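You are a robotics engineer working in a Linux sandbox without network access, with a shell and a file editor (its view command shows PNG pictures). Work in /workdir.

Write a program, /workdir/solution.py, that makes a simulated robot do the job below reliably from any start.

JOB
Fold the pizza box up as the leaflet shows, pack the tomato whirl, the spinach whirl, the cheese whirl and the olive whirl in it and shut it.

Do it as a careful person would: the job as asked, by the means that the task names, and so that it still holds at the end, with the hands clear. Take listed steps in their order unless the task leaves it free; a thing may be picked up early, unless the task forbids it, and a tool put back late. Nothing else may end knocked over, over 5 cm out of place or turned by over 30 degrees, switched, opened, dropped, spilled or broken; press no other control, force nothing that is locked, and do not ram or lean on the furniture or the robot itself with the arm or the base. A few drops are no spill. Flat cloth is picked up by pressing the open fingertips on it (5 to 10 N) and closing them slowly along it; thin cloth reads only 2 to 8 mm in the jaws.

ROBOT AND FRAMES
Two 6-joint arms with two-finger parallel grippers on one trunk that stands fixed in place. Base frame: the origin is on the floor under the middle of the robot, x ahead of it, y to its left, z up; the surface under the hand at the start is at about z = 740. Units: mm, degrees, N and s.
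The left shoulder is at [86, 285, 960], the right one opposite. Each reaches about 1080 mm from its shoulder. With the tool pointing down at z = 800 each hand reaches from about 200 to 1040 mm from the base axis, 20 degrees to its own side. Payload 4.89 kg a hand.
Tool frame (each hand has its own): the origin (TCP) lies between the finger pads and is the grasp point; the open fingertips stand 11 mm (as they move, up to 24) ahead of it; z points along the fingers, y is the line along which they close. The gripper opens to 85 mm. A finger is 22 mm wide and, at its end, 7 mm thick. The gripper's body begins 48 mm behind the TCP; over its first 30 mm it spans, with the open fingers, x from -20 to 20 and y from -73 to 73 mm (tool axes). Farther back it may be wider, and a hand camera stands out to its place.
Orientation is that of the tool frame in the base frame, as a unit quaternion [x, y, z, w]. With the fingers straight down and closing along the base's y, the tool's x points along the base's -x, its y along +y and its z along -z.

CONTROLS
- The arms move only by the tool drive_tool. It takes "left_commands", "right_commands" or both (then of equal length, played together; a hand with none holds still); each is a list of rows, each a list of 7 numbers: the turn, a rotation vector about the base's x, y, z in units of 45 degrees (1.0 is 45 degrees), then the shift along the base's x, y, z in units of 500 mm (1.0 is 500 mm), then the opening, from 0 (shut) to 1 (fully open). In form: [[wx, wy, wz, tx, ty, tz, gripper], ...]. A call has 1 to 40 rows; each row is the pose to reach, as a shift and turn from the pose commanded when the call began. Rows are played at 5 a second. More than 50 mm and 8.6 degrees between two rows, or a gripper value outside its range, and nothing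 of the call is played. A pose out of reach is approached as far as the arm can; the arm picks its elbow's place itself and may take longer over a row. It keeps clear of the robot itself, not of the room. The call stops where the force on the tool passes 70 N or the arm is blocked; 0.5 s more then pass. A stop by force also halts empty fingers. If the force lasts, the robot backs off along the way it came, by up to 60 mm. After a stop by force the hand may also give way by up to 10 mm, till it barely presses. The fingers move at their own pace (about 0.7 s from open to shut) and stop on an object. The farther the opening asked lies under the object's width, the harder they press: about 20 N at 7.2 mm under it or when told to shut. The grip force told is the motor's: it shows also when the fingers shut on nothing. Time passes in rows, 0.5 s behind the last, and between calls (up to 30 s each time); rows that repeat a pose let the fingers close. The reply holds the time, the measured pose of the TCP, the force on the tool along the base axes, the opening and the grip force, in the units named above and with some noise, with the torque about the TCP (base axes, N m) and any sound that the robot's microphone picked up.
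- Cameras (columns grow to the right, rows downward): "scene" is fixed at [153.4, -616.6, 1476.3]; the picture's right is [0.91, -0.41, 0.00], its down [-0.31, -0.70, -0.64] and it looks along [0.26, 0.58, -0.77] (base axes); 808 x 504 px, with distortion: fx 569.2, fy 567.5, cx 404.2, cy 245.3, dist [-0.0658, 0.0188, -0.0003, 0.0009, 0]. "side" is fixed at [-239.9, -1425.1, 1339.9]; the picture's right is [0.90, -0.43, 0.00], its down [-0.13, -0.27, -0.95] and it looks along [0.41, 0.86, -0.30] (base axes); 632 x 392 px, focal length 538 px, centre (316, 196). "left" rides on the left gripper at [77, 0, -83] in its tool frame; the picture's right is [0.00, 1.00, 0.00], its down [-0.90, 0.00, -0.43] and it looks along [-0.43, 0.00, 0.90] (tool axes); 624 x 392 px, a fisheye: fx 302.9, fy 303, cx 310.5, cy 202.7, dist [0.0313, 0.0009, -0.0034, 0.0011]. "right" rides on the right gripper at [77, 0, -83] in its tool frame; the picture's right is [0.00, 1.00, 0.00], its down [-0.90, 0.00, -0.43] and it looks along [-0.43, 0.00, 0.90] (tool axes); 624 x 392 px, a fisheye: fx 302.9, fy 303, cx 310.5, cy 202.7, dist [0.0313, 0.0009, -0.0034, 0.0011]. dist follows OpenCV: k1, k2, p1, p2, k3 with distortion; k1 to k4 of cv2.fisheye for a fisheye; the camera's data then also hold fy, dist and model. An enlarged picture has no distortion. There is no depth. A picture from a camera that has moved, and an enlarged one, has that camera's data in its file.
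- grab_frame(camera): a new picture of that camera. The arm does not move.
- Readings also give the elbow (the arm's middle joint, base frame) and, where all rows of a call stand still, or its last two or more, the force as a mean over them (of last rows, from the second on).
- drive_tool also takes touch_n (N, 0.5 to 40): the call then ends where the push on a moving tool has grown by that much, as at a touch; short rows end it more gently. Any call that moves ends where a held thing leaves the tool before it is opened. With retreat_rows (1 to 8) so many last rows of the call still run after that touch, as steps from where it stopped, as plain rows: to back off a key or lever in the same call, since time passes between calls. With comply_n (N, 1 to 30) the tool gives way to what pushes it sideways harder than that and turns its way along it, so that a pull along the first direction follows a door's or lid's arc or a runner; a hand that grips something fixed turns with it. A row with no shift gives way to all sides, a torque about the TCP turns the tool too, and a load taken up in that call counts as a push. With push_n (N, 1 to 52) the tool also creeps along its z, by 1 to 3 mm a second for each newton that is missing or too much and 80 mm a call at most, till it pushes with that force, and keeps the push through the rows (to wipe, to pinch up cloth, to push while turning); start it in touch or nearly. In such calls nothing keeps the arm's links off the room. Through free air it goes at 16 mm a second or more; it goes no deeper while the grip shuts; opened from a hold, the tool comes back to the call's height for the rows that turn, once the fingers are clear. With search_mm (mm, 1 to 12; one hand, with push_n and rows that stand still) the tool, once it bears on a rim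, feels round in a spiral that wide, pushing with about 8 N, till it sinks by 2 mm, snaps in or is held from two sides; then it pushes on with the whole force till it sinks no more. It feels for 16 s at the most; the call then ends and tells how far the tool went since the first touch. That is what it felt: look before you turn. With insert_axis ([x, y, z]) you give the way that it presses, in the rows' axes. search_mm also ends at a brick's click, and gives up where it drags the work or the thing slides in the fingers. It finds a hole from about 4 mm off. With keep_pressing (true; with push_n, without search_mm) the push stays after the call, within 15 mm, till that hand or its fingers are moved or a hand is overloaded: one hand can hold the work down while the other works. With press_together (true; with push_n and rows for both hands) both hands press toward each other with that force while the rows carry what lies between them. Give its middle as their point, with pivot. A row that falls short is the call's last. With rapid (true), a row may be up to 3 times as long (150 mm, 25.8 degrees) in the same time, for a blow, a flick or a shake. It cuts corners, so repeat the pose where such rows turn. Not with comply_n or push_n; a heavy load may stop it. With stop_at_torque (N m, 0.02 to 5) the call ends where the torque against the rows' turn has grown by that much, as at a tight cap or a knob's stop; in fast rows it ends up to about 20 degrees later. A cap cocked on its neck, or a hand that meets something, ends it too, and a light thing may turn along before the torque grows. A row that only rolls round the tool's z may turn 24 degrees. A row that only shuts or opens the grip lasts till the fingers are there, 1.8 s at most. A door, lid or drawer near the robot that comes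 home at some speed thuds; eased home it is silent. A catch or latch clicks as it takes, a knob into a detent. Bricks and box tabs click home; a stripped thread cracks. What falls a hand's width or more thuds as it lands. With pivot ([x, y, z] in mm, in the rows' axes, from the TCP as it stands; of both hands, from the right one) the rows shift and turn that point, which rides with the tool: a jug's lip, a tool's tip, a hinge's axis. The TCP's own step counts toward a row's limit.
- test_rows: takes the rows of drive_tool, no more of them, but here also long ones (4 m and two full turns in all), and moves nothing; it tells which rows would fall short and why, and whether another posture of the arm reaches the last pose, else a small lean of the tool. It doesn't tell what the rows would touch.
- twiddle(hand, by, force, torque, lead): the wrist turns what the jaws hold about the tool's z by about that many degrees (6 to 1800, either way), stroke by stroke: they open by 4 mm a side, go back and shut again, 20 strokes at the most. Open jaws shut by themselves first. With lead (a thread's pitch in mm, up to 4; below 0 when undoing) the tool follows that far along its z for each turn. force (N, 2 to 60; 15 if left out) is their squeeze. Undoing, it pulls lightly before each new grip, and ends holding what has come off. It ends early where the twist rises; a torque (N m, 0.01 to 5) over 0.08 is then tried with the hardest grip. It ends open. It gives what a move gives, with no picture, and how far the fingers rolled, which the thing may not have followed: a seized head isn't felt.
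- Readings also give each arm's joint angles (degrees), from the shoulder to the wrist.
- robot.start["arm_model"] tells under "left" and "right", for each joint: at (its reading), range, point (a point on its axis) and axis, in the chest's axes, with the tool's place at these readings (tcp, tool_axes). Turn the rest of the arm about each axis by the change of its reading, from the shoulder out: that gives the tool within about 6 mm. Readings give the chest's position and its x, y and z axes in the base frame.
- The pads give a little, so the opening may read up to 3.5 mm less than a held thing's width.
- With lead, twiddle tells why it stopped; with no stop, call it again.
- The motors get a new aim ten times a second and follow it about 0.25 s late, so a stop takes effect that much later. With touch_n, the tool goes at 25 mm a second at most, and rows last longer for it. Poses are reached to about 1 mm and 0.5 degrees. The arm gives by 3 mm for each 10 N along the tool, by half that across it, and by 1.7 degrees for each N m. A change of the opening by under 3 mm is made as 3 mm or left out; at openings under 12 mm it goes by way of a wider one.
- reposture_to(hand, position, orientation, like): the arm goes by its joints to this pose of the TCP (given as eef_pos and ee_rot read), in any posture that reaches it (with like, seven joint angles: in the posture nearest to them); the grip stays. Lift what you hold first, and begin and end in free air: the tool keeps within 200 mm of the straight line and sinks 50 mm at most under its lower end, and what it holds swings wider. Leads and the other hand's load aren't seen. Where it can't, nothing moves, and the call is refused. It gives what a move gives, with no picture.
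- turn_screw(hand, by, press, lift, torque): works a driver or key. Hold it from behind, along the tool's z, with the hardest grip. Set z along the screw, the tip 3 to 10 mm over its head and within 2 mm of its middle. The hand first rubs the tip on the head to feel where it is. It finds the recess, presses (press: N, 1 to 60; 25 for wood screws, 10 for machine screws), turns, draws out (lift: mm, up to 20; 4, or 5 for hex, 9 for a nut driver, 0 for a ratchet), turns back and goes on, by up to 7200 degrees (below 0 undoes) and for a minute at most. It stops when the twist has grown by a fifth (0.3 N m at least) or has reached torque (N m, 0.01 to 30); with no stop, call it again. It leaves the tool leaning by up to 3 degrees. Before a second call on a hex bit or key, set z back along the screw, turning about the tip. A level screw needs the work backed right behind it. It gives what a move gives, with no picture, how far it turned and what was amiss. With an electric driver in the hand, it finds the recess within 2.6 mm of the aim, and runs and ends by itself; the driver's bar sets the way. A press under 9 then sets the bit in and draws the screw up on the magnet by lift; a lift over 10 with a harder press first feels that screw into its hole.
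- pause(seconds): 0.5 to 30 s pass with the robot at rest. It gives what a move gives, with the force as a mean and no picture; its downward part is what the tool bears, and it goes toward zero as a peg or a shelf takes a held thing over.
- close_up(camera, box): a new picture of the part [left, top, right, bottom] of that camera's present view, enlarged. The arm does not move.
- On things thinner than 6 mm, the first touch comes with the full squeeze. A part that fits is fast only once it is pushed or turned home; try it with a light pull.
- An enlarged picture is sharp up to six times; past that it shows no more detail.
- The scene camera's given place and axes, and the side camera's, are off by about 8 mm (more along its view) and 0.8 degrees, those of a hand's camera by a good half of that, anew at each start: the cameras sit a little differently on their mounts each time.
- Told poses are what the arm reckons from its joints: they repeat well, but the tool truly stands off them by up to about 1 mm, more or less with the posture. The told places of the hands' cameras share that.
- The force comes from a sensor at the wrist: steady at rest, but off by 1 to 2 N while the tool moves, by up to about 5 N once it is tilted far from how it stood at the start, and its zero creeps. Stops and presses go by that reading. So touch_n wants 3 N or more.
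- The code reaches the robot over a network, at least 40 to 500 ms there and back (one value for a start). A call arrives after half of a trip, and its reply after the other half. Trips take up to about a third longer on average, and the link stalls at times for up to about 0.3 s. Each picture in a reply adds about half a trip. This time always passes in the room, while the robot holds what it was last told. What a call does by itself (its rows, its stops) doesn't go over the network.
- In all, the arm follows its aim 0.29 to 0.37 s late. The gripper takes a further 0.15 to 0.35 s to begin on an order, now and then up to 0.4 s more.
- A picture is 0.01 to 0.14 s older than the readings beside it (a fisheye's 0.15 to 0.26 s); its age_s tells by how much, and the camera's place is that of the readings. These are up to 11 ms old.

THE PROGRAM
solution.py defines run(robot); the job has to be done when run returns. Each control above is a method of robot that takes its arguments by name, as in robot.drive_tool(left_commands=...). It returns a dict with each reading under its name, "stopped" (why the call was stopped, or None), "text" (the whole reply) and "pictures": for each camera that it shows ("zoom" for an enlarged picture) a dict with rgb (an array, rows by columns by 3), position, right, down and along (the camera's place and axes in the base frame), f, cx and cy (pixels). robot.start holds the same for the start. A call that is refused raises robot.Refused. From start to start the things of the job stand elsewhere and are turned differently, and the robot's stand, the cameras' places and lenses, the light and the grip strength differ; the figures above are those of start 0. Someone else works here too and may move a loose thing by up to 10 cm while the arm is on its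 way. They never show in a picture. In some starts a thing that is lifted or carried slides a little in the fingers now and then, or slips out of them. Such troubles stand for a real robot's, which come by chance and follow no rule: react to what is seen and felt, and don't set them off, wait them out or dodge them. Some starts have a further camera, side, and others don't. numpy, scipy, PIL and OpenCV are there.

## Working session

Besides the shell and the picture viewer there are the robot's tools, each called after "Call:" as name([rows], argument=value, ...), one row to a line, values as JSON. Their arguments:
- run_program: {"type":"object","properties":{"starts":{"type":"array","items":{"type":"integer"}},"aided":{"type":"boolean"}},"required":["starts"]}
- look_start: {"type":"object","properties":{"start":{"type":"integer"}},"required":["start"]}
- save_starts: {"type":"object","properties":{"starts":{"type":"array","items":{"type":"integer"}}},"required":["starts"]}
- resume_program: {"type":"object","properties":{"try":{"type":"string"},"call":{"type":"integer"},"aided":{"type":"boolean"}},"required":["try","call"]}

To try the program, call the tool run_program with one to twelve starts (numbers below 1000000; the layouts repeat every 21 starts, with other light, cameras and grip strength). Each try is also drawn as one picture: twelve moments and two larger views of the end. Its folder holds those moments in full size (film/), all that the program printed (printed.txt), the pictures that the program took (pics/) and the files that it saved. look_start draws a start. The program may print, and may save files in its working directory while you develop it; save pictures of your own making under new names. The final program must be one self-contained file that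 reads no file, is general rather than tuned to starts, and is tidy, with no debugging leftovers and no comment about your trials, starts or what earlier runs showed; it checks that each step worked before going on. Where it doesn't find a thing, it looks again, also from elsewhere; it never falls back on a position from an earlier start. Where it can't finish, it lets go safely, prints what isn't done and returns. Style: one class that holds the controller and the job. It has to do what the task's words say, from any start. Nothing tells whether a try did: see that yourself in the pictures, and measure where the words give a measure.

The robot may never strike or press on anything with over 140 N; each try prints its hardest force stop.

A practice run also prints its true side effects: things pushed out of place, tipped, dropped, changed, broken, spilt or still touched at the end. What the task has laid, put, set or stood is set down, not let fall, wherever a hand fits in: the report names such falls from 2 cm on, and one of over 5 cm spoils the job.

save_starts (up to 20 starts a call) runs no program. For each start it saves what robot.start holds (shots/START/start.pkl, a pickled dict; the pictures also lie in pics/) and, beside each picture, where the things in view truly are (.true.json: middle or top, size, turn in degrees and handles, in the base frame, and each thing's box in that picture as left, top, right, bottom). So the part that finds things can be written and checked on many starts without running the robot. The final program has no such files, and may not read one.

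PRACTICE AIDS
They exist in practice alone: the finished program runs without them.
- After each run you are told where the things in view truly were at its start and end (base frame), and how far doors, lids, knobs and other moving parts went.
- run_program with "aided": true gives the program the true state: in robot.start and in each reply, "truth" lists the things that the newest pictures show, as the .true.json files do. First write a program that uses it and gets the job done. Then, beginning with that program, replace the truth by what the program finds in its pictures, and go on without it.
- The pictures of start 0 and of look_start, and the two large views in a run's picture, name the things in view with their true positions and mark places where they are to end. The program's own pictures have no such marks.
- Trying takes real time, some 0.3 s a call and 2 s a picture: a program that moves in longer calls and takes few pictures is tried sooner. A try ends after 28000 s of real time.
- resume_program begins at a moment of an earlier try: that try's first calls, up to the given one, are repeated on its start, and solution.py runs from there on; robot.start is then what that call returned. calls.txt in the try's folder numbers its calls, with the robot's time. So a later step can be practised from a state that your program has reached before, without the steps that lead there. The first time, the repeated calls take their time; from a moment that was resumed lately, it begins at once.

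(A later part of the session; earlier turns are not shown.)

Call:
run_program(starts=[420,421,423,424,425,426,427,428,429,431,435,438], aided=true)

```text
start 420: the program ran to its end; ended at 781 s after 361 calls; force stops 0; side effects: none; picture: runs/065_start420/film.png
truly, at the start (base frame, mm): pizza box middle [422.0, -52.0, 741.0], turned 170.0 degrees; tomato whirl middle [551.0, 178.0, 761.0], turned -112.0 degrees; pizza box inside top [422.0, -54.0, 743.0], turned 170.0 degrees; spinach whirl middle [583.0, 257.0, 761.0], turned -42.0 degrees; cheese whirl middle [468.0, 211.0, 761.0], turned 28.0 degrees; olive whirl middle [500.0, 291.0, 761.0], turned 98.0 degrees; pizza box left side middle [526.0, -71.0, 741.0], turned to 0.0 degrees (shut 90.0, open 0.0); pizza box left back ear middle [506.0, -180.0, 741.0], turned to 0.0 degrees (shut 90.0, open 0.0); box leaflet middle [753.0, 11.0, 873.0], turned -91.0 degrees; pizza box back wall middle [402.0, -161.0, 741.0], turned to -0.0 degrees (shut 90.0, open 0.0); pizza box left front ear middle [546.0, 39.0, 741.0], turned to -0.0 degrees (shut 90.0, open 0.0); cooling board middle [525.0, 234.0, 745.0], turned -112.0 degrees; pizza box left lid wing middle [477.0, -285.0, 741.0], turned to 0.0 degrees (shut 90.0, open 0.0); pizza box front wall middle [442.0, 57.0, 741.0], turned to -0.0 degrees (shut 90.0, open 0.0); pizza box lid middle [383.0, -265.0, 741.0], turned to -0.0 degrees (shut 90.0, open 0.0); pizza box wall top middle [447.0, 83.0, 741.0], turned to -0.0 degrees (shut 90.0, open 0.0)
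truly, at the end (base frame, mm): pizza box middle [407.0, -64.0, 741.0], turned 172.0 degrees; tomato whirl middle [435.0, -103.0, 754.0], turned -157.0 degrees; pizza box inside top [407.0, -66.0, 743.0], turned 172.0 degrees; spinach whirl middle [369.0, -93.0, 754.0], turned -87.0 degrees; cheese whirl middle [445.0, -35.0, 754.0], turned -16.0 degrees; olive whirl middle [379.0, -26.0, 754.0], turned 53.0 degrees; cooling board middle [525.0, 234.0, 745.0], turned -112.0 degrees; pizza box left back ear middle [449.0, -152.0, 766.0], turned to 94.8 degrees (shut 90.0, open 0.0); pizza box back wall middle [394.0, -149.0, 766.0], turned to 90.5 degrees (shut 90.0, open 0.0); pizza box right back ear middle [341.0, -136.0, 766.0], turned to 94.6 degrees (shut 90.0, open 0.0); pizza box lid middle [406.0, -69.0, 786.0], turned to 91.9 degrees (shut 90.0, open 0.0); pizza box left lid wing middle [484.0, -78.0, 767.0], turned to 87.8 degrees (shut 90.0, open 0.0); pizza box left side middle [488.0, -76.0, 766.0], turned to 89.6 degrees (shut 90.0, open 0.0); pizza box right lid wing middle [330.0, -55.0, 767.0], turned to 87.8 degrees (shut 90.0, open 0.0); pizza box wall top middle [419.0, 19.0, 790.0], turned to 89.7 degrees (shut 90.0, open 0.0); pizza box right side middle [326.0, -52.0, 766.0], turned to 89.6 degrees (shut 90.0, open 0.0)
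truly, parts that move: pizza box left side turns from 90 (shut) to 0 (open) degrees: 0 at the start, 0 to 146.7 on the way, 89.6 at the end; pizza box left back ear turns from 90 (shut) to 0 (open) degrees: 0 at the start, -27.9 to 162.5 on the way, 94.8 at the end; pizza box back wall turns from 90 (shut) to 0 (open) degrees: -0 at the start, -0.6 to 90.7 on the way, 90.5 at the end; pizza box left front ear turns from 90 (shut) to 0 (open) degrees: -0 at the start, -27.9 to 144.8 on the way, 89.6 at the end; pizza box left lid wing turns from 90 (shut) to 0 (open) degrees: 0 at the start, 0 to 100.8 on the way, 87.8 at the end; pizza box front wall turns from 90 (shut) to 0 (open) degrees: -0 at the start, -0 to 90.6 on the way, 89.4 at the end; pizza box lid turns from 90 (shut) to 0 (open) degrees: -0 at the start, -3.8 to 91.9 on the way, 91.9 at the end; pizza box wall top turns from 90 (shut) to 0 (open) degrees: -0 at the start, -0 to 95.8 on the way, 89.7 at the end
far side: the left hand does not feel what it should
The box is folded, packed and shut.

start 421: the program ran to its end; ended at 760 s after 381 calls; force stops 0; side effects: none; picture: runs/065_start421/film.png
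truly, at the start (base frame, mm): pizza box middle [536.0, -57.0, 741.0], turned -174.0 degrees; tomato whirl middle [639.0, 231.0, 761.0], turned -93.0 degrees; pizza box inside top [536.0, -59.0, 743.0], turned -174.0 degrees; spinach whirl middle [643.0, 317.0, 761.0], turned -23.0 degrees; cheese whirl middle [549.0, 236.0, 761.0], turned 47.0 degrees; olive whirl middle [553.0, 322.0, 761.0], turned 117.0 degrees; box leaflet middle [815.0, -86.0, 873.0], turned -79.0 degrees; pizza box left back ear middle [653.0, -155.0, 741.0], turned to 0.0 degrees (shut 90.0, open 0.0); pizza box left side middle [641.0, -46.0, 741.0], turned to 0.0 degrees (shut 90.0, open 0.0); pizza box back wall middle [548.0, -167.0, 741.0], turned to -0.0 degrees (shut 90.0, open 0.0); cooling board middle [596.0, 277.0, 745.0], turned -93.0 degrees; pizza box left lid wing middle [655.0, -265.0, 741.0], turned to 0.0 degrees (shut 90.0, open 0.0); pizza box left front ear middle [629.0, 66.0, 741.0], turned to -0.0 degrees (shut 90.0, open 0.0); pizza box lid middle [560.0, -272.0, 741.0], turned to 0.0 degrees (shut 90.0, open 0.0); pizza box front wall middle [524.0, 53.0, 741.0], turned to -0.0 degrees (shut 90.0, open 0.0); pizza box inner wall middle [518.0, 107.0, 741.0], turned to 0.0 degrees (shut 90.0, open 0.0)
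truly, at the end (base frame, mm): pizza box middle [411.0, -53.0, 741.0], turned 171.0 degrees; tomato whirl middle [438.0, -94.0, 754.0], turned -158.0 degrees; pizza box inside top [411.0, -55.0, 743.0], turned 171.0 degrees; spinach whirl middle [376.0, -87.0, 754.0], turned -95.0 degrees; cheese whirl middle [449.0, -27.0, 754.0], turned 3.0 degrees; olive whirl middle [383.0, -15.0, 754.0], turned 74.0 degrees; pizza box left back ear middle [454.0, -141.0, 766.0], turned to 96.1 degrees (shut 90.0, open 0.0); pizza box back wall middle [398.0, -139.0, 766.0], turned to 90.7 degrees (shut 90.0, open 0.0); cooling board middle [596.0, 277.0, 745.0], turned -93.0 degrees; pizza box right back ear middle [345.0, -125.0, 766.0], turned to 95.4 degrees (shut 90.0, open 0.0); pizza box lid middle [411.0, -58.0, 786.0], turned to 91.6 degrees (shut 90.0, open 0.0); pizza box left lid wing middle [488.0, -67.0, 767.0], turned to 87.8 degrees (shut 90.0, open 0.0); pizza box left side middle [492.0, -65.0, 766.0], turned to 89.7 degrees (shut 90.0, open 0.0); pizza box wall top middle [424.0, 29.0, 790.0], turned to 89.4 degrees (shut 90.0, open 0.0); pizza box right lid wing middle [334.0, -44.0, 767.0], turned to 87.8 degrees (shut 90.0, open 0.0); pizza box right front ear middle [372.0, 37.0, 766.0], turned to 89.6 degrees (shut 90.0, open 0.0)
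truly, parts that move: pizza box left back ear turns from 90 (shut) to 0 (open) degrees: 0 at the start, -27.9 to 164.3 on the way, 96.1 at the end; pizza box left side turns from 90 (shut) to 0 (open) degrees: 0 at the start, 0 to 146.5 on the way, 89.7 at the end; pizza box back wall turns from 90 (shut) to 0 (open) degrees: -0 at the start, -0.9 to 90.7 on the way, 90.7 at the end; pizza box left lid wing turns from 90 (shut) to 0 (open) degrees: 0 at the start, 0 to 100.9 on the way, 87.8 at the end; pizza box left front ear turns from 90 (shut) to 0 (open) degrees: -0 at the start, -27.9 to 145.6 on the way, 89.6 at the end; pizza box lid turns from 90 (shut) to 0 (open) degrees: 0 at the start, -4.7 to 91.6 on the way, 91.6 at the end; pizza box front wall turns from 90 (shut) to 0 (open) degrees: -0 at the start, -0.1 to 90.6 on the way, 89.4 at the end; pizza box inner wall turns from 90 (shut) to 0 (open) degrees: 0 at the start, 0 to 107.5 on the way, 89.7 at the end
spinach whirl: it does not stay in the fingers
The box is folded, packed and shut.

start 423: the program ran to its end; ended at 909 s after 404 calls; force stops 0; side effects: none; picture: runs/065_start423/film.png
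truly, at the start (base frame, mm): pizza box middle [777.0, -61.0, 741.0], turned 178.0 degrees; tomato whirl middle [718.0, 378.0, 761.0], turned 106.0 degrees; pizza box inside top [777.0, -63.0, 743.0], turned 178.0 degrees; spinach whirl middle [742.0, 295.0, 761.0], turned 176.0 degrees; cheese whirl middle [805.0, 403.0, 761.0], turned -114.0 degrees; olive whirl middle [829.0, 321.0, 761.0], turned -44.0 degrees; pizza box right side middle [672.0, -58.0, 741.0], turned to 0.0 degrees (shut 90.0, open 0.0); pizza box right back ear middle [669.0, -168.0, 741.0], turned to 0.0 degrees (shut 90.0, open 0.0); pizza box right front ear middle [675.0, 54.0, 741.0], turned to -0.0 degrees (shut 90.0, open 0.0); pizza box right lid wing middle [676.0, -278.0, 741.0], turned to 0.0 degrees (shut 90.0, open 0.0); pizza box back wall middle [774.0, -172.0, 741.0], turned to -0.0 degrees (shut 90.0, open 0.0); pizza box front wall middle [781.0, 50.0, 741.0], turned to -0.0 degrees (shut 90.0, open 0.0); pizza box wall top middle [781.0, 77.0, 741.0], turned to -0.0 degrees (shut 90.0, open 0.0); cooling board middle [773.0, 349.0, 745.0], turned 106.0 degrees; pizza box lid middle [771.0, -277.0, 741.0], turned to 0.0 degrees (shut 90.0, open 0.0); pizza box inner wall middle [782.0, 104.0, 741.0], turned to 0.0 degrees (shut 90.0, open 0.0)
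truly, at the end (base frame, mm): pizza box middle [643.0, -56.0, 741.0], turned -175.0 degrees; tomato whirl middle [685.0, -91.0, 754.0], turned 7.0 degrees; pizza box inside top [644.0, -58.0, 743.0], turned -175.0 degrees; spinach whirl middle [614.0, -92.0, 754.0], turned 131.0 degrees; cheese whirl middle [680.0, -25.0, 754.0], turned 94.0 degrees; olive whirl middle [610.0, -28.0, 754.0], turned -88.0 degrees; pizza box right back ear middle [595.0, -141.0, 766.0], turned to 95.2 degrees (shut 90.0, open 0.0); pizza box back wall middle [650.0, -143.0, 766.0], turned to 90.7 degrees (shut 90.0, open 0.0); pizza box right lid wing middle [566.0, -65.0, 767.0], turned to 87.8 degrees (shut 90.0, open 0.0); pizza box right side middle [562.0, -63.0, 766.0], turned to 89.6 degrees (shut 90.0, open 0.0); pizza box lid middle [644.0, -61.0, 786.0], turned to 91.7 degrees (shut 90.0, open 0.0); pizza box left back ear middle [704.0, -132.0, 766.0], turned to 96.8 degrees (shut 90.0, open 0.0); pizza box right front ear middle [585.0, 23.0, 766.0], turned to 89.6 degrees (shut 90.0, open 0.0); pizza box wall top middle [637.0, 27.0, 790.0], turned to 89.6 degrees (shut 90.0, open 0.0)
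truly, parts that move: pizza box right side turns from 90 (shut) to 0 (open) degrees: 0 at the start, 0 to 147.1 on the way, 89.6 at the end; pizza box right back ear turns from 90 (shut) to 0 (open) degrees: 0 at the start, -29.3 to 162.4 on the way, 95.2 at the end; pizza box right front ear turns from 90 (shut) to 0 (open) degrees: -0 at the start, -29.3 to 146.2 on the way, 89.6 at the end; pizza box right lid wing turns from 90 (shut) to 0 (open) degrees: 0 at the start, -0.1 to 103.7 on the way, 87.8 at the end; pizza box back wall turns from 90 (shut) to 0 (open) degrees: -0 at the start, -1.1 to 90.7 on the way, 90.7 at the end; pizza box front wall turns from 90 (shut) to 0 (open) degrees: -0 at the start, -0 to 90.6 on the way, 89.4 at the end; pizza box wall top turns from 90 (shut) to 0 (open) degrees: -0 at the start, -0 to 96.5 on the way, 89.6 at the end; pizza box lid turns from 90 (shut) to 0 (open) degrees: 0 at the start, -3.4 to 91.7 on the way, 91.7 at the end
PERTURBED
tomato whirl: it does not stay in the fingers
cheese whirl: it does not stay in the fingers
The box is folded, packed and shut.

start 424: the program ran to its end; ended at 878 s after 360 calls; force stops 0; side effects: none; picture: runs/065_start424/film.png
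truly, at the start (base frame, mm): pizza box middle [592.0, -3.0, 741.0], turned -164.0 degrees; tomato whirl middle [688.0, 440.0, 761.0], turned 69.0 degrees; pizza box inside top [592.0, -4.0, 743.0], turned -164.0 degrees; spinach whirl middle [657.0, 360.0, 761.0], turned 139.0 degrees; cheese whirl middle [772.0, 408.0, 761.0], turned -151.0 degrees; olive whirl middle [741.0, 328.0, 761.0], turned -81.0 degrees; pizza box right side middle [490.0, -31.0, 741.0], turned to 0.0 degrees (shut 90.0, open 0.0); pizza box back wall middle [622.0, -109.0, 741.0], turned to -0.0 degrees (shut 90.0, open 0.0); pizza box right back ear middle [520.0, -137.0, 741.0], turned to 0.0 degrees (shut 90.0, open 0.0); pizza box left side middle [694.0, 26.0, 741.0], turned to 0.0 degrees (shut 90.0, open 0.0); pizza box left back ear middle [723.0, -81.0, 741.0], turned to 0.0 degrees (shut 90.0, open 0.0); pizza box front wall middle [562.0, 104.0, 741.0], turned to -0.0 degrees (shut 90.0, open 0.0); pizza box right front ear middle [460.0, 78.0, 741.0], turned to -0.0 degrees (shut 90.0, open 0.0); pizza box lid middle [650.0, -211.0, 741.0], turned to 0.0 degrees (shut 90.0, open 0.0); pizza box right lid wing middle [559.0, -240.0, 741.0], turned to 0.0 degrees (shut 90.0, open 0.0); pizza box wall top middle [555.0, 131.0, 741.0], turned to -0.0 degrees (shut 90.0, open 0.0)
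truly, at the end (base frame, mm): pizza box middle [492.0, 92.0, 741.0], turned -173.0 degrees; tomato whirl middle [529.0, 64.0, 754.0], turned 6.0 degrees; pizza box inside top [493.0, 91.0, 743.0], turned -173.0 degrees; spinach whirl middle [464.0, 54.0, 754.0], turned 95.0 degrees; cheese whirl middle [521.0, 130.0, 754.0], turned 144.0 degrees; olive whirl middle [457.0, 120.0, 754.0], turned -126.0 degrees; pizza box wall top middle [483.0, 175.0, 790.0], turned to 90.3 degrees (shut 90.0, open 0.0); pizza box right front ear middle [431.0, 169.0, 766.0], turned to 89.6 degrees (shut 90.0, open 0.0); pizza box front wall middle [482.0, 179.0, 766.0], turned to 89.4 degrees (shut 90.0, open 0.0); pizza box inner wall middle [483.0, 172.0, 766.0], turned to 88.8 degrees (shut 90.0, open 0.0); pizza box lid flap middle [484.0, 168.0, 763.0], turned to 89.1 degrees (shut 90.0, open 0.0); pizza box left front ear middle [535.0, 181.0, 766.0], turned to 89.6 degrees (shut 90.0, open 0.0); pizza box lid middle [493.0, 88.0, 786.0], turned to 91.9 degrees (shut 90.0, open 0.0); pizza box right lid wing middle [416.0, 81.0, 767.0], turned to 87.8 degrees (shut 90.0, open 0.0); pizza box right side middle [411.0, 83.0, 766.0], turned to 89.6 degrees (shut 90.0, open 0.0); pizza box left lid wing middle [570.0, 99.0, 767.0], turned to 87.8 degrees (shut 90.0, open 0.0)
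truly, parts that move: pizza box right side turns from 90 (shut) to 0 (open) degrees: 0 at the start, 0 to 146.8 on the way, 89.6 at the end; pizza box back wall turns from 90 (shut) to 0 (open) degrees: -0 at the start, -0.8 to 90.6 on the way, 90.4 at the end; pizza box right back ear turns from 90 (shut) to 0 (open) degrees: 0 at the start, -27.9 to 162.4 on the way, 95.2 at the end; pizza box left side turns from 90 (shut) to 0 (open) degrees: 0 at the start, 0 to 146 on the way, 89.6 at the end; pizza box left back ear turns from 90 (shut) to 0 (open) degrees: 0 at the start, -27.4 to 159 on the way, 93.2 at the end; pizza box front wall turns from 90 (shut) to 0 (open) degrees: -0 at the start, -0.1 to 90.6 on the way, 89.4 at the end; pizza box right front ear turns from 90 (shut) to 0 (open) degrees: -0 at the start, -27.9 to 148 on the way, 89.6 at the end; pizza box lid turns from 90 (shut) to 0 (open) degrees: 0 at the start, -5.6 to 91.9 on the way, 91.9 at the end
back wall raised: the right hand does not feel what it should
The box is folded, packed and shut.

start 425: the program ran to its end; ended at 740 s after 339 calls; force stops 0; side effects: none; picture: runs/065_start425/film.png
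truly, at the start (base frame, mm): pizza box middle [621.0, -59.0, 741.0], turned 176.0 degrees; tomato whirl middle [577.0, 349.0, 761.0], turned 125.0 degrees; pizza box inside top [621.0, -61.0, 743.0], turned 176.0 degrees; spinach whirl middle [626.0, 279.0, 761.0], turned -165.0 degrees; cheese whirl middle [651.0, 401.0, 761.0], turned -95.0 degrees; olive whirl middle [700.0, 330.0, 761.0], turned -25.0 degrees; pizza box right side middle [516.0, -52.0, 741.0], turned to 0.0 degrees (shut 90.0, open 0.0); pizza box right back ear middle [509.0, -162.0, 741.0], turned to 0.0 degrees (shut 90.0, open 0.0); pizza box back wall middle [614.0, -170.0, 741.0], turned to -0.0 degrees (shut 90.0, open 0.0); pizza box right front ear middle [524.0, 60.0, 741.0], turned to -0.0 degrees (shut 90.0, open 0.0); pizza box front wall middle [629.0, 51.0, 741.0], turned to -0.0 degrees (shut 90.0, open 0.0); pizza box left side middle [727.0, -67.0, 741.0], turned to 0.0 degrees (shut 90.0, open 0.0); pizza box right lid wing middle [511.0, -272.0, 741.0], turned to 0.0 degrees (shut 90.0, open 0.0); pizza box left back ear middle [719.0, -177.0, 741.0], turned to 0.0 degrees (shut 90.0, open 0.0); pizza box lid middle [607.0, -275.0, 741.0], turned to 0.0 degrees (shut 90.0, open 0.0); pizza box wall top middle [631.0, 78.0, 741.0], turned to -0.0 degrees (shut 90.0, open 0.0)
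truly, at the end (base frame, mm): pizza box middle [495.0, -53.0, 741.0], turned -176.0 degrees; tomato whirl middle [531.0, -85.0, 754.0], turned 80.0 degrees; pizza box inside top [495.0, -55.0, 743.0], turned -176.0 degrees; spinach whirl middle [465.0, -91.0, 754.0], turned 151.0 degrees; cheese whirl middle [525.0, -19.0, 754.0], turned -143.0 degrees; olive whirl middle [461.0, -25.0, 754.0], turned -69.0 degrees; pizza box right back ear middle [446.0, -137.0, 766.0], turned to 96.9 degrees (shut 90.0, open 0.0); pizza box back wall middle [502.0, -140.0, 766.0], turned to 90.7 degrees (shut 90.0, open 0.0); pizza box left back ear middle [556.0, -130.0, 766.0], turned to 95.1 degrees (shut 90.0, open 0.0); cooling board middle [638.0, 340.0, 745.0], turned 125.0 degrees; pizza box lid middle [495.0, -58.0, 786.0], turned to 91.7 degrees (shut 90.0, open 0.0); pizza box right lid wing middle [418.0, -62.0, 767.0], turned to 87.8 degrees (shut 90.0, open 0.0); pizza box right side middle [414.0, -60.0, 766.0], turned to 89.7 degrees (shut 90.0, open 0.0); pizza box wall top middle [488.0, 30.0, 790.0], turned to 90.0 degrees (shut 90.0, open 0.0); pizza box front wall middle [488.0, 33.0, 766.0], turned to 89.4 degrees (shut 90.0, open 0.0); pizza box right front ear middle [436.0, 26.0, 766.0], turned to 89.6 degrees (shut 90.0, open 0.0)
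truly, parts that move: pizza box right side turns from 90 (shut) to 0 (open) degrees: 0 at the start, 0 to 146.8 on the way, 89.7 at the end; pizza box right back ear turns from 90 (shut) to 0 (open) degrees: 0 at the start, -28 to 165.3 on the way, 96.9 at the end; pizza box back wall turns from 90 (shut) to 0 (open) degrees: -0 at the start, -0.9 to 90.7 on the way, 90.7 at the end; pizza box right front ear turns from 90 (shut) to 0 (open) degrees: -0 at the start, -28 to 149.8 on the way, 89.6 at the end; pizza box front wall turns from 90 (shut) to 0 (open) degrees: -0 at the start, -0 to 90.6 on the way, 89.4 at the end; pizza box left side turns from 90 (shut) to 0 (open) degrees: 0 at the start, 0 to 146.5 on the way, 89.6 at the end; pizza box right lid wing turns from 90 (shut) to 0 (open) degrees: 0 at the start, 0 to 105.9 on the way, 87.8 at the end; pizza box left back ear turns from 90 (shut) to 0 (open) degrees: 0 at the start, -27.9 to 162.2 on the way, 95.1 at the end
PERTURBED
The box is folded, packed and shut.

start 426: the program ran to its end; ended at 814 s after 354 calls; force stops 0; side effects: none; picture: runs/065_start426/film.png
truly, at the start (base frame, mm): pizza box middle [736.0, -52.0, 741.0], turned -170.0 degrees; tomato whirl middle [765.0, 239.0, 761.0], turned -80.0 degrees; pizza box inside top [737.0, -53.0, 743.0], turned -170.0 degrees; spinach whirl middle [750.0, 324.0, 761.0], turned -10.0 degrees; cheese whirl middle [676.0, 224.0, 761.0], turned 60.0 degrees; olive whirl middle [662.0, 308.0, 761.0], turned 130.0 degrees; pizza box right back ear middle [652.0, -179.0, 741.0], turned to 0.0 degrees (shut 90.0, open 0.0); pizza box right side middle [632.0, -70.0, 741.0], turned to 0.0 degrees (shut 90.0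, open 0.0); pizza box right lid wing middle [680.0, -285.0, 741.0], turned to 0.0 degrees (shut 90.0, open 0.0); pizza box right front ear middle [613.0, 41.0, 741.0], turned to -0.0 degrees (shut 90.0, open 0.0); pizza box back wall middle [756.0, -161.0, 741.0], turned to -0.0 degrees (shut 90.0, open 0.0); pizza box lid middle [774.0, -265.0, 741.0], turned to 0.0 degrees (shut 90.0, open 0.0); pizza box front wall middle [717.0, 57.0, 741.0], turned to -0.0 degrees (shut 90.0, open 0.0); pizza box wall top middle [712.0, 84.0, 741.0], turned to -0.0 degrees (shut 90.0, open 0.0); pizza box inner wall middle [708.0, 111.0, 741.0], turned to 0.0 degrees (shut 90.0, open 0.0); cooling board middle [713.0, 274.0, 745.0], turned -80.0 degrees
truly, at the end (base frame, mm): pizza box middle [596.0, -62.0, 741.0], turned -175.0 degrees; tomato whirl middle [633.0, -93.0, 754.0], turned -117.0 degrees; pizza box inside top [596.0, -64.0, 743.0], turned -175.0 degrees; spinach whirl middle [567.0, -99.0, 754.0], turned -55.0 degrees; cheese whirl middle [626.0, -26.0, 754.0], turned -4.0 degrees; olive whirl middle [559.0, -31.0, 754.0], turned 94.0 degrees; pizza box right back ear middle [548.0, -147.0, 766.0], turned to 95.5 degrees (shut 90.0, open 0.0); pizza box back wall middle [603.0, -148.0, 766.0], turned to 90.7 degrees (shut 90.0, open 0.0); pizza box right lid wing middle [519.0, -71.0, 767.0], turned to 87.8 degrees (shut 90.0, open 0.0); pizza box right side middle [515.0, -69.0, 766.0], turned to 89.7 degrees (shut 90.0, open 0.0); pizza box lid middle [596.0, -67.0, 786.0], turned to 91.7 degrees (shut 90.0, open 0.0); pizza box left back ear middle [657.0, -138.0, 766.0], turned to 95.0 degrees (shut 90.0, open 0.0); cooling board middle [713.0, 274.0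, 745.0], turned -80.0 degrees; pizza box right front ear middle [537.0, 17.0, 766.0], turned to 89.6 degrees (shut 90.0, open 0.0); pizza box wall top middle [589.0, 21.0, 790.0], turned to 89.9 degrees (shut 90.0, open 0.0); pizza box front wall middle [589.0, 24.0, 766.0], turned to 89.4 degrees (shut 90.0, open 0.0)
truly, parts that move: pizza box right back ear turns from 90 (shut) to 0 (open) degrees: 0 at the start, -27.9 to 163.3 on the way, 95.5 at the end; pizza box right side turns from 90 (shut) to 0 (open) degrees: 0 at the start, 0 to 146.4 on the way, 89.7 at the end; pizza box right lid wing turns from 90 (shut) to 0 (open) degrees: 0 at the start, 0 to 105.7 on the way, 87.8 at the end; pizza box right front ear turns from 90 (shut) to 0 (open) degrees: -0 at the start, -27.9 to 147.8 on the way, 89.6 at the end; pizza box back wall turns from 90 (shut) to 0 (open) degrees: -0 at the start, -1.1 to 90.7 on the way, 90.7 at the end; pizza box lid turns from 90 (shut) to 0 (open) degrees: 0 at the start, -4.7 to 91.7 on the way, 91.7 at the end; pizza box front wall turns from 90 (shut) to 0 (open) degrees: -0 at the start, -0.1 to 90.6 on the way, 89.4 at the end; pizza box wall top turns from 90 (shut) to 0 (open) degrees: -0 at the start, -0.1 to 95.9 on the way, 89.9 at the end
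PERTURBED
The box is folded, packed and shut.

start 427: the program ran to its end; ended at 791 s after 362 calls; force stops 0; side effects: none; picture: runs/065_start427/film.png
truly, at the start (base frame, mm): pizza box middle [703.0, -394.0, 741.0], turned 155.0 degrees; tomato whirl middle [935.0, -159.0, 761.0], turned -77.0 degrees; pizza box inside top [702.0, -396.0, 743.0], turned 155.0 degrees; spinach whirl middle [915.0, -75.0, 761.0], turned -7.0 degrees; cheese whirl middle [847.0, -180.0, 761.0], turned 63.0 degrees; olive whirl middle [827.0, -96.0, 761.0], turned 133.0 degrees; pizza box back wall middle [655.0, -495.0, 741.0], turned to -0.0 degrees (shut 90.0, open 0.0); pizza box right back ear middle [560.0, -449.0, 741.0], turned to 0.0 degrees (shut 90.0, open 0.0); pizza box right side middle [607.0, -349.0, 741.0], turned to 0.0 degrees (shut 90.0, open 0.0); pizza box lid middle [610.0, -590.0, 741.0], turned to 0.0 degrees (shut 90.0, open 0.0); pizza box right lid wing middle [522.0, -552.0, 741.0], turned to 0.0 degrees (shut 90.0, open 0.0); pizza box left back ear middle [751.0, -539.0, 741.0], turned to 0.0 degrees (shut 90.0, open 0.0); pizza box left side middle [798.0, -440.0, 741.0], turned to 0.0 degrees (shut 90.0, open 0.0); pizza box front wall middle [750.0, -294.0, 741.0], turned to -0.0 degrees (shut 90.0, open 0.0); pizza box right front ear middle [655.0, -248.0, 741.0], turned to -0.0 degrees (shut 90.0, open 0.0); pizza box wall top middle [762.0, -270.0, 741.0], turned to -0.0 degrees (shut 90.0, open 0.0)
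truly, at the end (base frame, mm): pizza box middle [584.0, -292.0, 741.0], turned 143.0 degrees; tomato whirl middle [589.0, -339.0, 754.0], turned -34.0 degrees; pizza box inside top [583.0, -294.0, 743.0], turned 143.0 degrees; spinach whirl middle [535.0, -298.0, 754.0], turned 20.0 degrees; cheese whirl middle [630.0, -285.0, 754.0], turned 109.0 degrees; olive whirl middle [578.0, -246.0, 754.0], turned 178.0 degrees; pizza box right back ear middle [491.0, -323.0, 766.0], turned to 95.6 degrees (shut 90.0, open 0.0); pizza box back wall middle [531.0, -361.0, 766.0], turned to 90.4 degrees (shut 90.0, open 0.0); pizza box right lid wing middle [521.0, -247.0, 767.0], turned to 87.8 degrees (shut 90.0, open 0.0); pizza box lid middle [581.0, -296.0, 786.0], turned to 92.0 degrees (shut 90.0, open 0.0); pizza box right side middle [519.0, -243.0, 766.0], turned to 89.7 degrees (shut 90.0, open 0.0); pizza box left back ear middle [578.0, -390.0, 766.0], turned to 94.2 degrees (shut 90.0, open 0.0); pizza box wall top middle [634.0, -226.0, 790.0], turned to 90.1 degrees (shut 90.0, open 0.0); pizza box right front ear middle [593.0, -194.0, 766.0], turned to 89.6 degrees (shut 90.0, open 0.0); pizza box left lid wing middle [644.0, -341.0, 767.0], turned to 87.8 degrees (shut 90.0, open 0.0); pizza box left side middle [649.0, -342.0, 766.0], turned to 89.6 degrees (shut 90.0, open 0.0)
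truly, parts that move: pizza box back wall turns from 90 (shut) to 0 (open) degrees: -0 at the start, -1 to 90.7 on the way, 90.4 at the end; pizza box right back ear turns from 90 (shut) to 0 (open) degrees: 0 at the start, -27.9 to 164.2 on the way, 95.6 at the end; pizza box right side turns from 90 (shut) to 0 (open) degrees: 0 at the start, 0 to 146.8 on the way, 89.7 at the end; pizza box lid turns from 90 (shut) to 0 (open) degrees: 0 at the start, -4.8 to 92 on the way, 92 at the end; pizza box right lid wing turns from 90 (shut) to 0 (open) degrees: 0 at the start, 0 to 104.6 on the way, 87.8 at the end; pizza box left back ear turns from 90 (shut) to 0 (open) degrees: 0 at the start, -27.9 to 161.8 on the way, 94.2 at the end; pizza box left side turns from 90 (shut) to 0 (open) degrees: 0 at the start, 0 to 146.6 on the way, 89.6 at the end; pizza box front wall turns from 90 (shut) to 0 (open) degrees: -0 at the start, -0.1 to 90.6 on the way, 89.4 at the end
The box is folded, packed and shut.

start 428: the program ran to its end; ended at 740 s after 344 calls; force stops 0; side effects: none; picture: runs/065_start428/film.png
truly, at the start (base frame, mm): pizza box middle [749.0, 106.0, 741.0], turned 176.0 degrees; tomato whirl middle [823.0, 564.0, 761.0], turned 10.0 degrees; pizza box inside top [748.0, 104.0, 743.0], turned 176.0 degrees; spinach whirl middle [739.0, 548.0, 761.0], turned 80.0 degrees; cheese whirl middle [839.0, 475.0, 761.0], turned 150.0 degrees; olive whirl middle [755.0, 460.0, 761.0], turned -140.0 degrees; pizza box right back ear middle [636.0, 3.0, 741.0], turned to 0.0 degrees (shut 90.0, open 0.0); pizza box right lid wing middle [638.0, -106.0, 741.0], turned to 0.0 degrees (shut 90.0, open 0.0); pizza box right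 side middle [643.0, 113.0, 741.0], turned to 0.0 degrees (shut 90.0, open 0.0); pizza box back wall middle [741.0, -5.0, 741.0], turned to -0.0 degrees (shut 90.0, open 0.0); pizza box lid middle [733.0, -110.0, 741.0], turned to 0.0 degrees (shut 90.0, open 0.0); pizza box lid flap middle [726.0, -210.0, 741.0], turned to 0.0 degrees (shut 90.0, open 0.0); pizza box right front ear middle [651.0, 225.0, 741.0], turned to -0.0 degrees (shut 90.0, open 0.0); pizza box left lid wing middle [828.0, -120.0, 741.0], turned to 0.0 degrees (shut 90.0, open 0.0); pizza box left back ear middle [846.0, -11.0, 741.0], turned to 0.0 degrees (shut 90.0, open 0.0); pizza box front wall middle [756.0, 216.0, 741.0], turned to -0.0 degrees (shut 90.0, open 0.0)
truly, at the end (base frame, mm): pizza box middle [696.0, 85.0, 741.0], turned 180.0 degrees; tomato whirl middle [727.0, 51.0, 754.0], turned -78.0 degrees; pizza box inside top [696.0, 83.0, 743.0], turned 180.0 degrees; spinach whirl middle [662.0, 49.0, 754.0], turned -1.0 degrees; cheese whirl middle [728.0, 116.0, 754.0], turned 102.0 degrees; olive whirl middle [664.0, 116.0, 754.0], turned 173.0 degrees; pizza box right front ear middle [644.0, 169.0, 766.0], turned to 89.6 degrees (shut 90.0, open 0.0); pizza box wall top middle [696.0, 168.0, 790.0], turned to 89.9 degrees (shut 90.0, open 0.0); pizza box right side middle [614.0, 85.0, 766.0], turned to 89.7 degrees (shut 90.0, open 0.0); pizza box right lid wing middle [618.0, 83.0, 767.0], turned to 87.8 degrees (shut 90.0, open 0.0); pizza box front wall middle [696.0, 172.0, 766.0], turned to 89.4 degrees (shut 90.0, open 0.0); pizza box inner wall middle [696.0, 165.0, 766.0], turned to 89.3 degrees (shut 90.0, open 0.0); pizza box lid flap middle [696.0, 160.0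, 763.0], turned to 90.6 degrees (shut 90.0, open 0.0); pizza box lid middle [696.0, 80.0, 786.0], turned to 91.9 degrees (shut 90.0, open 0.0)
truly, parts that move: pizza box right back ear turns from 90 (shut) to 0 (open) degrees: 0 at the start, -27.9 to 165.9 on the way, 96.7 at the end; pizza box right lid wing turns from 90 (shut) to 0 (open) degrees: 0 at the start, 0 to 101.6 on the way, 87.8 at the end; pizza box right side turns from 90 (shut) to 0 (open) degrees: 0 at the start, 0 to 146.7 on the way, 89.7 at the end; pizza box back wall turns from 90 (shut) to 0 (open) degrees: -0 at the start, -0.8 to 90.6 on the way, 90.4 at the end; pizza box lid turns from 90 (shut) to 0 (open) degrees: 0 at the start, -3.5 to 91.9 on the way, 91.9 at the end; pizza box lid flap turns from 90 (shut) to 0 (open) degrees: 0 at the start, 0 to 154.5 on the way, 90.6 at the end; pizza box right front ear turns from 90 (shut) to 0 (open) degrees: -0 at the start, -27.9 to 150 on the way, 89.6 at the end; pizza box left lid wing turns from 90 (shut) to 0 (open) degrees: 0 at the start, 0 to 102.2 on the way, 87.8 at the end
The box is folded, packed and shut.

start 429: the program ran to its end; ended at 750 s after 338 calls; force stops 0; side effects: none; picture: runs/065_start429/film.png
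truly, at the start (base frame, mm): pizza box middle [653.0, -74.0, 741.0], turned -147.0 degrees; tomato whirl middle [715.0, 273.0, 761.0], turned -145.0 degrees; pizza box inside top [654.0, -76.0, 743.0], turned -147.0 degrees; spinach whirl middle [785.0, 322.0, 761.0], turned -75.0 degrees; cheese whirl middle [663.0, 347.0, 761.0], turned -5.0 degrees; olive whirl middle [733.0, 396.0, 761.0], turned 65.0 degrees; pizza box right side middle [564.0, -132.0, 741.0], turned to 0.0 degrees (shut 90.0, open 0.0); pizza box right front ear middle [503.0, -38.0, 741.0], turned to -0.0 degrees (shut 90.0, open 0.0); pizza box front wall middle [593.0, 19.0, 741.0], turned to -0.0 degrees (shut 90.0, open 0.0); pizza box wall top middle [578.0, 41.0, 741.0], turned to -0.0 degrees (shut 90.0, open 0.0); pizza box inner wall middle [563.0, 64.0, 741.0], turned to 0.0 degrees (shut 90.0, open 0.0); pizza box right back ear middle [625.0, -224.0, 741.0], turned to 0.0 degrees (shut 90.0, open 0.0); pizza box back wall middle [713.0, -167.0, 741.0], turned to -0.0 degrees (shut 90.0, open 0.0); pizza box left side middle [742.0, -17.0, 741.0], turned to 0.0 degrees (shut 90.0, open 0.0); pizza box left front ear middle [680.0, 77.0, 741.0], turned to -0.0 degrees (shut 90.0, open 0.0); cooling board middle [724.0, 334.0, 745.0], turned -145.0 degrees
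truly, at the end (base frame, mm): pizza box middle [590.0, -41.0, 741.0], turned -177.0 degrees; tomato whirl middle [627.0, -75.0, 754.0], turned 168.0 degrees; pizza box inside top [591.0, -43.0, 743.0], turned -177.0 degrees; spinach whirl middle [561.0, -79.0, 754.0], turned -120.0 degrees; cheese whirl middle [620.0, -6.0, 754.0], turned -52.0 degrees; olive whirl middle [554.0, -11.0, 754.0], turned 19.0 degrees; pizza box right back ear middle [541.0, -125.0, 766.0], turned to 94.8 degrees (shut 90.0, open 0.0); pizza box back wall middle [596.0, -127.0, 766.0], turned to 90.6 degrees (shut 90.0, open 0.0); pizza box right lid wing middle [513.0, -48.0, 767.0], turned to 87.8 degrees (shut 90.0, open 0.0); pizza box right side middle [509.0, -46.0, 766.0], turned to 89.6 degrees (shut 90.0, open 0.0); pizza box right front ear middle [533.0, 39.0, 766.0], turned to 89.6 degrees (shut 90.0, open 0.0); pizza box wall top middle [585.0, 42.0, 790.0], turned to 90.3 degrees (shut 90.0, open 0.0); pizza box left back ear middle [650.0, -119.0, 766.0], turned to 94.7 degrees (shut 90.0, open 0.0); pizza box lid middle [591.0, -45.0, 786.0], turned to 91.7 degrees (shut 90.0, open 0.0); cooling board middle [724.0, 334.0, 745.0], turned -145.0 degrees; pizza box front wall middle [585.0, 46.0, 766.0], turned to 89.4 degrees (shut 90.0, open 0.0)
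truly, parts that move: pizza box right side turns from 90 (shut) to 0 (open) degrees: 0 at the start, 0 to 146.7 on the way, 89.6 at the end; pizza box right front ear turns from 90 (shut) to 0 (open) degrees: -0 at the start, -27.9 to 145.2 on the way, 89.6 at the end; pizza box front wall turns from 90 (shut) to 0 (open) degrees: -0 at the start, -0 to 90.6 on the way, 89.4 at the end; pizza box wall top turns from 90 (shut) to 0 (open) degrees: -0 at the start, -0.1 to 96.5 on the way, 90.3 at the end; pizza box inner wall turns from 90 (shut) to 0 (open) degrees: 0 at the start, -0.1 to 106.9 on the way, 88.9 at the end; pizza box right back ear turns from 90 (shut) to 0 (open) degrees: 0 at the start, -27.9 to 162.3 on the way, 94.8 at the end; pizza box back wall turns from 90 (shut) to 0 (open) degrees: -0 at the start, -0.8 to 90.7 on the way, 90.6 at the end; pizza box left side turns from 90 (shut) to 0 (open) degrees: 0 at the start, 0 to 146.4 on the way, 89.6 at the end
The box is folded, packed and shut.

start 431: the program ran to its end; ended at 839 s after 358 calls; force stops 0; side effects: none; picture: runs/065_start431/film.png
truly, at the start (base frame, mm): pizza box middle [622.0, -404.0, 741.0], turned 131.0 degrees; tomato whirl middle [823.0, -160.0, 761.0], turned 160.0 degrees; pizza box inside top [621.0, -405.0, 743.0], turned 131.0 degrees; spinach whirl middle [904.0, -190.0, 761.0], turned -130.0 degrees; cheese whirl middle [854.0, -76.0, 761.0], turned -60.0 degrees; olive whirl middle [935.0, -105.0, 761.0], turned 10.0 degrees; pizza box right back ear middle [470.0, -397.0, 741.0], turned to 0.0 degrees (shut 90.0, open 0.0); pizza box right side middle [553.0, -324.0, 741.0], turned to 0.0 degrees (shut 90.0, open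 0.0); pizza box back wall middle [539.0, -477.0, 741.0], turned to -0.0 degrees (shut 90.0, open 0.0); pizza box right lid wing middle [395.0, -477.0, 741.0], turned to 0.0 degrees (shut 90.0, open 0.0); pizza box right front ear middle [637.0, -250.0, 741.0], turned to -0.0 degrees (shut 90.0, open 0.0); pizza box lid middle [460.0, -547.0, 741.0], turned to 0.0 degrees (shut 90.0, open 0.0); pizza box front wall middle [706.0, -330.0, 741.0], turned to -0.0 degrees (shut 90.0, open 0.0); pizza box left back ear middle [609.0, -556.0, 741.0], turned to 0.0 degrees (shut 90.0, open 0.0); pizza box left side middle [692.0, -483.0, 741.0], turned to 0.0 degrees (shut 90.0, open 0.0); pizza box wall top middle [726.0, -312.0, 741.0], turned to -0.0 degrees (shut 90.0, open 0.0)
truly, at the end (base frame, mm): pizza box middle [575.0, -306.0, 741.0], turned 140.0 degrees; tomato whirl middle [580.0, -351.0, 754.0], turned -154.0 degrees; pizza box inside top [574.0, -307.0, 743.0], turned 140.0 degrees; spinach whirl middle [530.0, -308.0, 754.0], turned -83.0 degrees; cheese whirl middle [622.0, -299.0, 754.0], turned -13.0 degrees; olive whirl middle [570.0, -258.0, 754.0], turned 37.0 degrees; pizza box right back ear middle [482.0, -332.0, 766.0], turned to 96.3 degrees (shut 90.0, open 0.0); pizza box back wall middle [520.0, -372.0, 766.0], turned to 90.4 degrees (shut 90.0, open 0.0); pizza box right lid wing middle [514.0, -258.0, 767.0], turned to 87.8 degrees (shut 90.0, open 0.0); pizza box lid middle [572.0, -309.0, 786.0], turned to 91.9 degrees (shut 90.0, open 0.0); pizza box right side middle [512.0, -253.0, 766.0], turned to 89.7 degrees (shut 90.0, open 0.0); pizza box left back ear middle [567.0, -401.0, 766.0], turned to 98.7 degrees (shut 90.0, open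 0.0); pizza box wall top middle [629.0, -241.0, 790.0], turned to 90.0 degrees (shut 90.0, open 0.0); pizza box right front ear middle [588.0, -208.0, 766.0], turned to 89.6 degrees (shut 90.0, open 0.0); pizza box left lid wing middle [634.0, -357.0, 767.0], turned to 87.8 degrees (shut 90.0, open 0.0); pizza box left side middle [638.0, -358.0, 766.0], turned to 89.8 degrees (shut 90.0, open 0.0)
truly, parts that move: pizza box right back ear turns from 90 (shut) to 0 (open) degrees: 0 at the start, -27.9 to 164.6 on the way, 96.3 at the end; pizza box right side turns from 90 (shut) to 0 (open) degrees: 0 at the start, 0 to 146.7 on the way, 89.7 at the end; pizza box back wall turns from 90 (shut) to 0 (open) degrees: -0 at the start, -0.5 to 90.8 on the way, 90.4 at the end; pizza box right lid wing turns from 90 (shut) to 0 (open) degrees: 0 at the start, 0 to 107.1 on the way, 87.8 at the end; pizza box right front ear turns from 90 (shut) to 0 (open) degrees: -0 at the start, -27.9 to 146.3 on the way, 89.6 at the end; pizza box lid turns from 90 (shut) to 0 (open) degrees: 0 at the start, -4.4 to 91.9 on the way, 91.9 at the end; pizza box front wall turns from 90 (shut) to 0 (open) degrees: -0 at the start, -0.1 to 90.6 on the way, 89.4 at the end; pizza box left back ear turns from 90 (shut) to 0 (open) degrees: 0 at the start, -27.5 to 169 on the way, 98.7 at the end
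PERTURBED
The box is folded, packed and shut.

start 435: the program ran to its end; ended at 724 s after 333 calls; force stops 0; side effects: none; picture: runs/065_start435/film.png
truly, at the start (base frame, mm): pizza box middle [842.0, -36.0, 741.0], turned 178.0 degrees; tomato whirl middle [840.0, 342.0, 761.0], turned 32.0 degrees; pizza box inside top [842.0, -37.0, 743.0], turned 178.0 degrees; spinach whirl middle [767.0, 296.0, 761.0], turned 102.0 degrees; cheese whirl middle [888.0, 266.0, 761.0], turned 172.0 degrees; olive whirl middle [815.0, 220.0, 761.0], turned -118.0 degrees; pizza box right side middle [736.0, -32.0, 741.0], turned to 0.0 degrees (shut 90.0, open 0.0); pizza box right back ear middle [733.0, -142.0, 741.0], turned to 0.0 degrees (shut 90.0, open 0.0); cooling board middle [828.0, 281.0, 745.0], turned 32.0 degrees; pizza box right front ear middle [740.0, 80.0, 741.0], turned to -0.0 degrees (shut 90.0, open 0.0); pizza box right lid wing middle [739.0, -252.0, 741.0], turned to 0.0 degrees (shut 90.0, open 0.0); pizza box back wall middle [838.0, -146.0, 741.0], turned to -0.0 degrees (shut 90.0, open 0.0); pizza box front wall middle [846.0, 75.0, 741.0], turned to -0.0 degrees (shut 90.0, open 0.0); pizza box lid middle [834.0, -252.0, 741.0], turned to 0.0 degrees (shut 90.0, open 0.0)
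truly, at the end (base frame, mm): pizza box middle [754.0, -65.0, 741.0], turned -175.0 degrees; tomato whirl middle [793.0, -95.0, 754.0], turned -12.0 degrees; pizza box inside top [755.0, -66.0, 743.0], turned -175.0 degrees; spinach whirl middle [726.0, -99.0, 754.0], turned 58.0 degrees; cheese whirl middle [788.0, -29.0, 754.0], turned 125.0 degrees; olive whirl middle [723.0, -36.0, 754.0], turned -163.0 degrees; pizza box right lid wing middle [683.0, -237.0, 848.0], turned to 59.5 degrees (shut 90.0, open 0.0); pizza box lid flap middle [773.0, -276.0, 910.0], turned to 91.5 degrees (shut 90.0, open 0.0); pizza box lid middle [770.0, -239.0, 835.0], turned to 10.4 degrees (shut 90.0, open 0.0); pizza box right back ear middle [707.0, -150.0, 766.0], turned to 94.5 degrees (shut 90.0, open 0.0); pizza box right side middle [673.0, -72.0, 766.0], turned to 89.2 degrees (shut 90.0, open 0.0)
truly, parts that move: pizza box right side turns from 90 (shut) to 0 (open) degrees: 0 at the start, 0 to 146.9 on the way, 89.2 at the end; pizza box right back ear turns from 90 (shut) to 0 (open) degrees: 0 at the start, -28.2 to 161.6 on the way, 94.5 at the end; pizza box right front ear turns from 90 (shut) to 0 (open) degrees: -0 at the start, -28.3 to 146.9 on the way, 89.6 at the end; pizza box right lid wing turns from 90 (shut) to 0 (open) degrees: 0 at the start, 0 to 103.2 on the way, 59.5 at the end; pizza box back wall turns from 90 (shut) to 0 (open) degrees: -0 at the start, -0.7 to 83.7 on the way, 40 at the end; pizza box front wall turns from 90 (shut) to 0 (open) degrees: -0 at the start, -0.1 to 90.6 on the way, 89.4 at the end; pizza box lid turns from 90 (shut) to 0 (open) degrees: 0 at the start, -4.6 to 15.1 on the way, 10.4 at the end; pizza box wall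 top turns from 90 (shut) to 0 (open) degrees: -0 at the start, -0 to 96.6 on the way, 89.9 at the end
wings in: the right arm fell short
wings in: the right arm fell short
wings in: the right arm fell short
wings in: the right arm fell short
wings in: the right arm fell short
wings in: it does not stay as it should
Not done: wings in, lid shut.

start 438: the program ran to its end; ended at 735 s after 341 calls; force stops 0; side effects: none; picture: runs/065_start438/film.png
truly, at the start (base frame, mm): pizza box middle [809.0, 62.0, 741.0], turned 166.0 degrees; tomato whirl middle [979.0, 296.0, 761.0], turned -96.0 degrees; pizza box inside top [809.0, 60.0, 743.0], turned 166.0 degrees; spinach whirl middle [988.0, 382.0, 761.0], turned -26.0 degrees; cheese whirl middle [889.0, 306.0, 761.0], turned 44.0 degrees; olive whirl middle [899.0, 392.0, 761.0], turned 114.0 degrees; pizza box right back ear middle [681.0, -21.0, 741.0], turned to 0.0 degrees (shut 90.0, open 0.0); pizza box right lid wing middle [665.0, -129.0, 741.0], turned to 0.0 degrees (shut 90.0, open 0.0); pizza box right side middle [707.0, 86.0, 741.0], turned to 0.0 degrees (shut 90.0, open 0.0); pizza box back wall middle [784.0, -46.0, 741.0], turned to -0.0 degrees (shut 90.0, open 0.0); pizza box lid middle [759.0, -149.0, 741.0], turned to 0.0 degrees (shut 90.0, open 0.0); pizza box lid flap middle [735.0, -247.0, 741.0], turned to 0.0 degrees (shut 90.0, open 0.0); pizza box right front ear middle [733.0, 196.0, 741.0], turned to -0.0 degrees (shut 90.0, open 0.0); pizza box left lid wing middle [851.0, -174.0, 741.0], turned to 0.0 degrees (shut 90.0, open 0.0); pizza box left back ear middle [886.0, -70.0, 741.0], turned to 0.0 degrees (shut 90.0, open 0.0); pizza box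 front wall middle [835.0, 169.0, 741.0], turned to -0.0 degrees (shut 90.0, open 0.0)
truly, at the end (base frame, mm): pizza box middle [721.0, 65.0, 741.0], turned -180.0 degrees; tomato whirl middle [755.0, 31.0, 754.0], turned -143.0 degrees; pizza box inside top [721.0, 63.0, 743.0], turned -180.0 degrees; spinach whirl middle [689.0, 30.0, 754.0], turned -72.0 degrees; cheese whirl middle [756.0, 96.0, 754.0], turned -1.0 degrees; olive whirl middle [689.0, 97.0, 754.0], turned 67.0 degrees; pizza box right front ear middle [668.0, 148.0, 766.0], turned to 89.6 degrees (shut 90.0, open 0.0); pizza box wall top middle [721.0, 149.0, 790.0], turned to 89.7 degrees (shut 90.0, open 0.0); pizza box right side middle [639.0, 65.0, 766.0], turned to 89.5 degrees (shut 90.0, open 0.0); pizza box right lid wing middle [643.0, 63.0, 767.0], turned to 87.8 degrees (shut 90.0, open 0.0); pizza box front wall middle [721.0, 152.0, 766.0], turned to 89.4 degrees (shut 90.0, open 0.0); pizza box inner wall middle [721.0, 145.0, 766.0], turned to 89.5 degrees (shut 90.0, open 0.0); pizza box lid flap middle [721.0, 140.0, 763.0], turned to 91.4 degrees (shut 90.0, open 0.0)
truly, parts that move: pizza box right back ear turns from 90 (shut) to 0 (open) degrees: 0 at the start, -27.9 to 159 on the way, 92.9 at the end; pizza box right lid wing turns from 90 (shut) to 0 (open) degrees: 0 at the start, -0.7 to 102.6 on the way, 87.8 at the end; pizza box right side turns from 90 (shut) to 0 (open) degrees: 0 at the start, 0 to 146.8 on the way, 89.5 at the end; pizza box back wall turns from 90 (shut) to 0 (open) degrees: -0 at the start, -0.7 to 90.6 on the way, 90.5 at the end; pizza box lid turns from 90 (shut) to 0 (open) degrees: 0 at the start, -3.3 to 91.8 on the way, 91.8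 at the end; pizza box lid flap turns from 90 (shut) to 0 (open) degrees: 0 at the start, 0 to 155.7 on the way, 91.4 at the end; pizza box right front ear turns from 90 (shut) to 0 (open) degrees: -0 at the start, -27.9 to 148.6 on the way, 89.6 at the end; pizza box left lid wing turns from 90 (shut) to 0 (open) degrees: 0 at the start, 0 to 101.3 on the way, 87.8 at the end
tomato whirl: stopped in row 10 (left hand): the force on the tool changed by as much as was asked; the comman
The box is folded, packed and shut.
```

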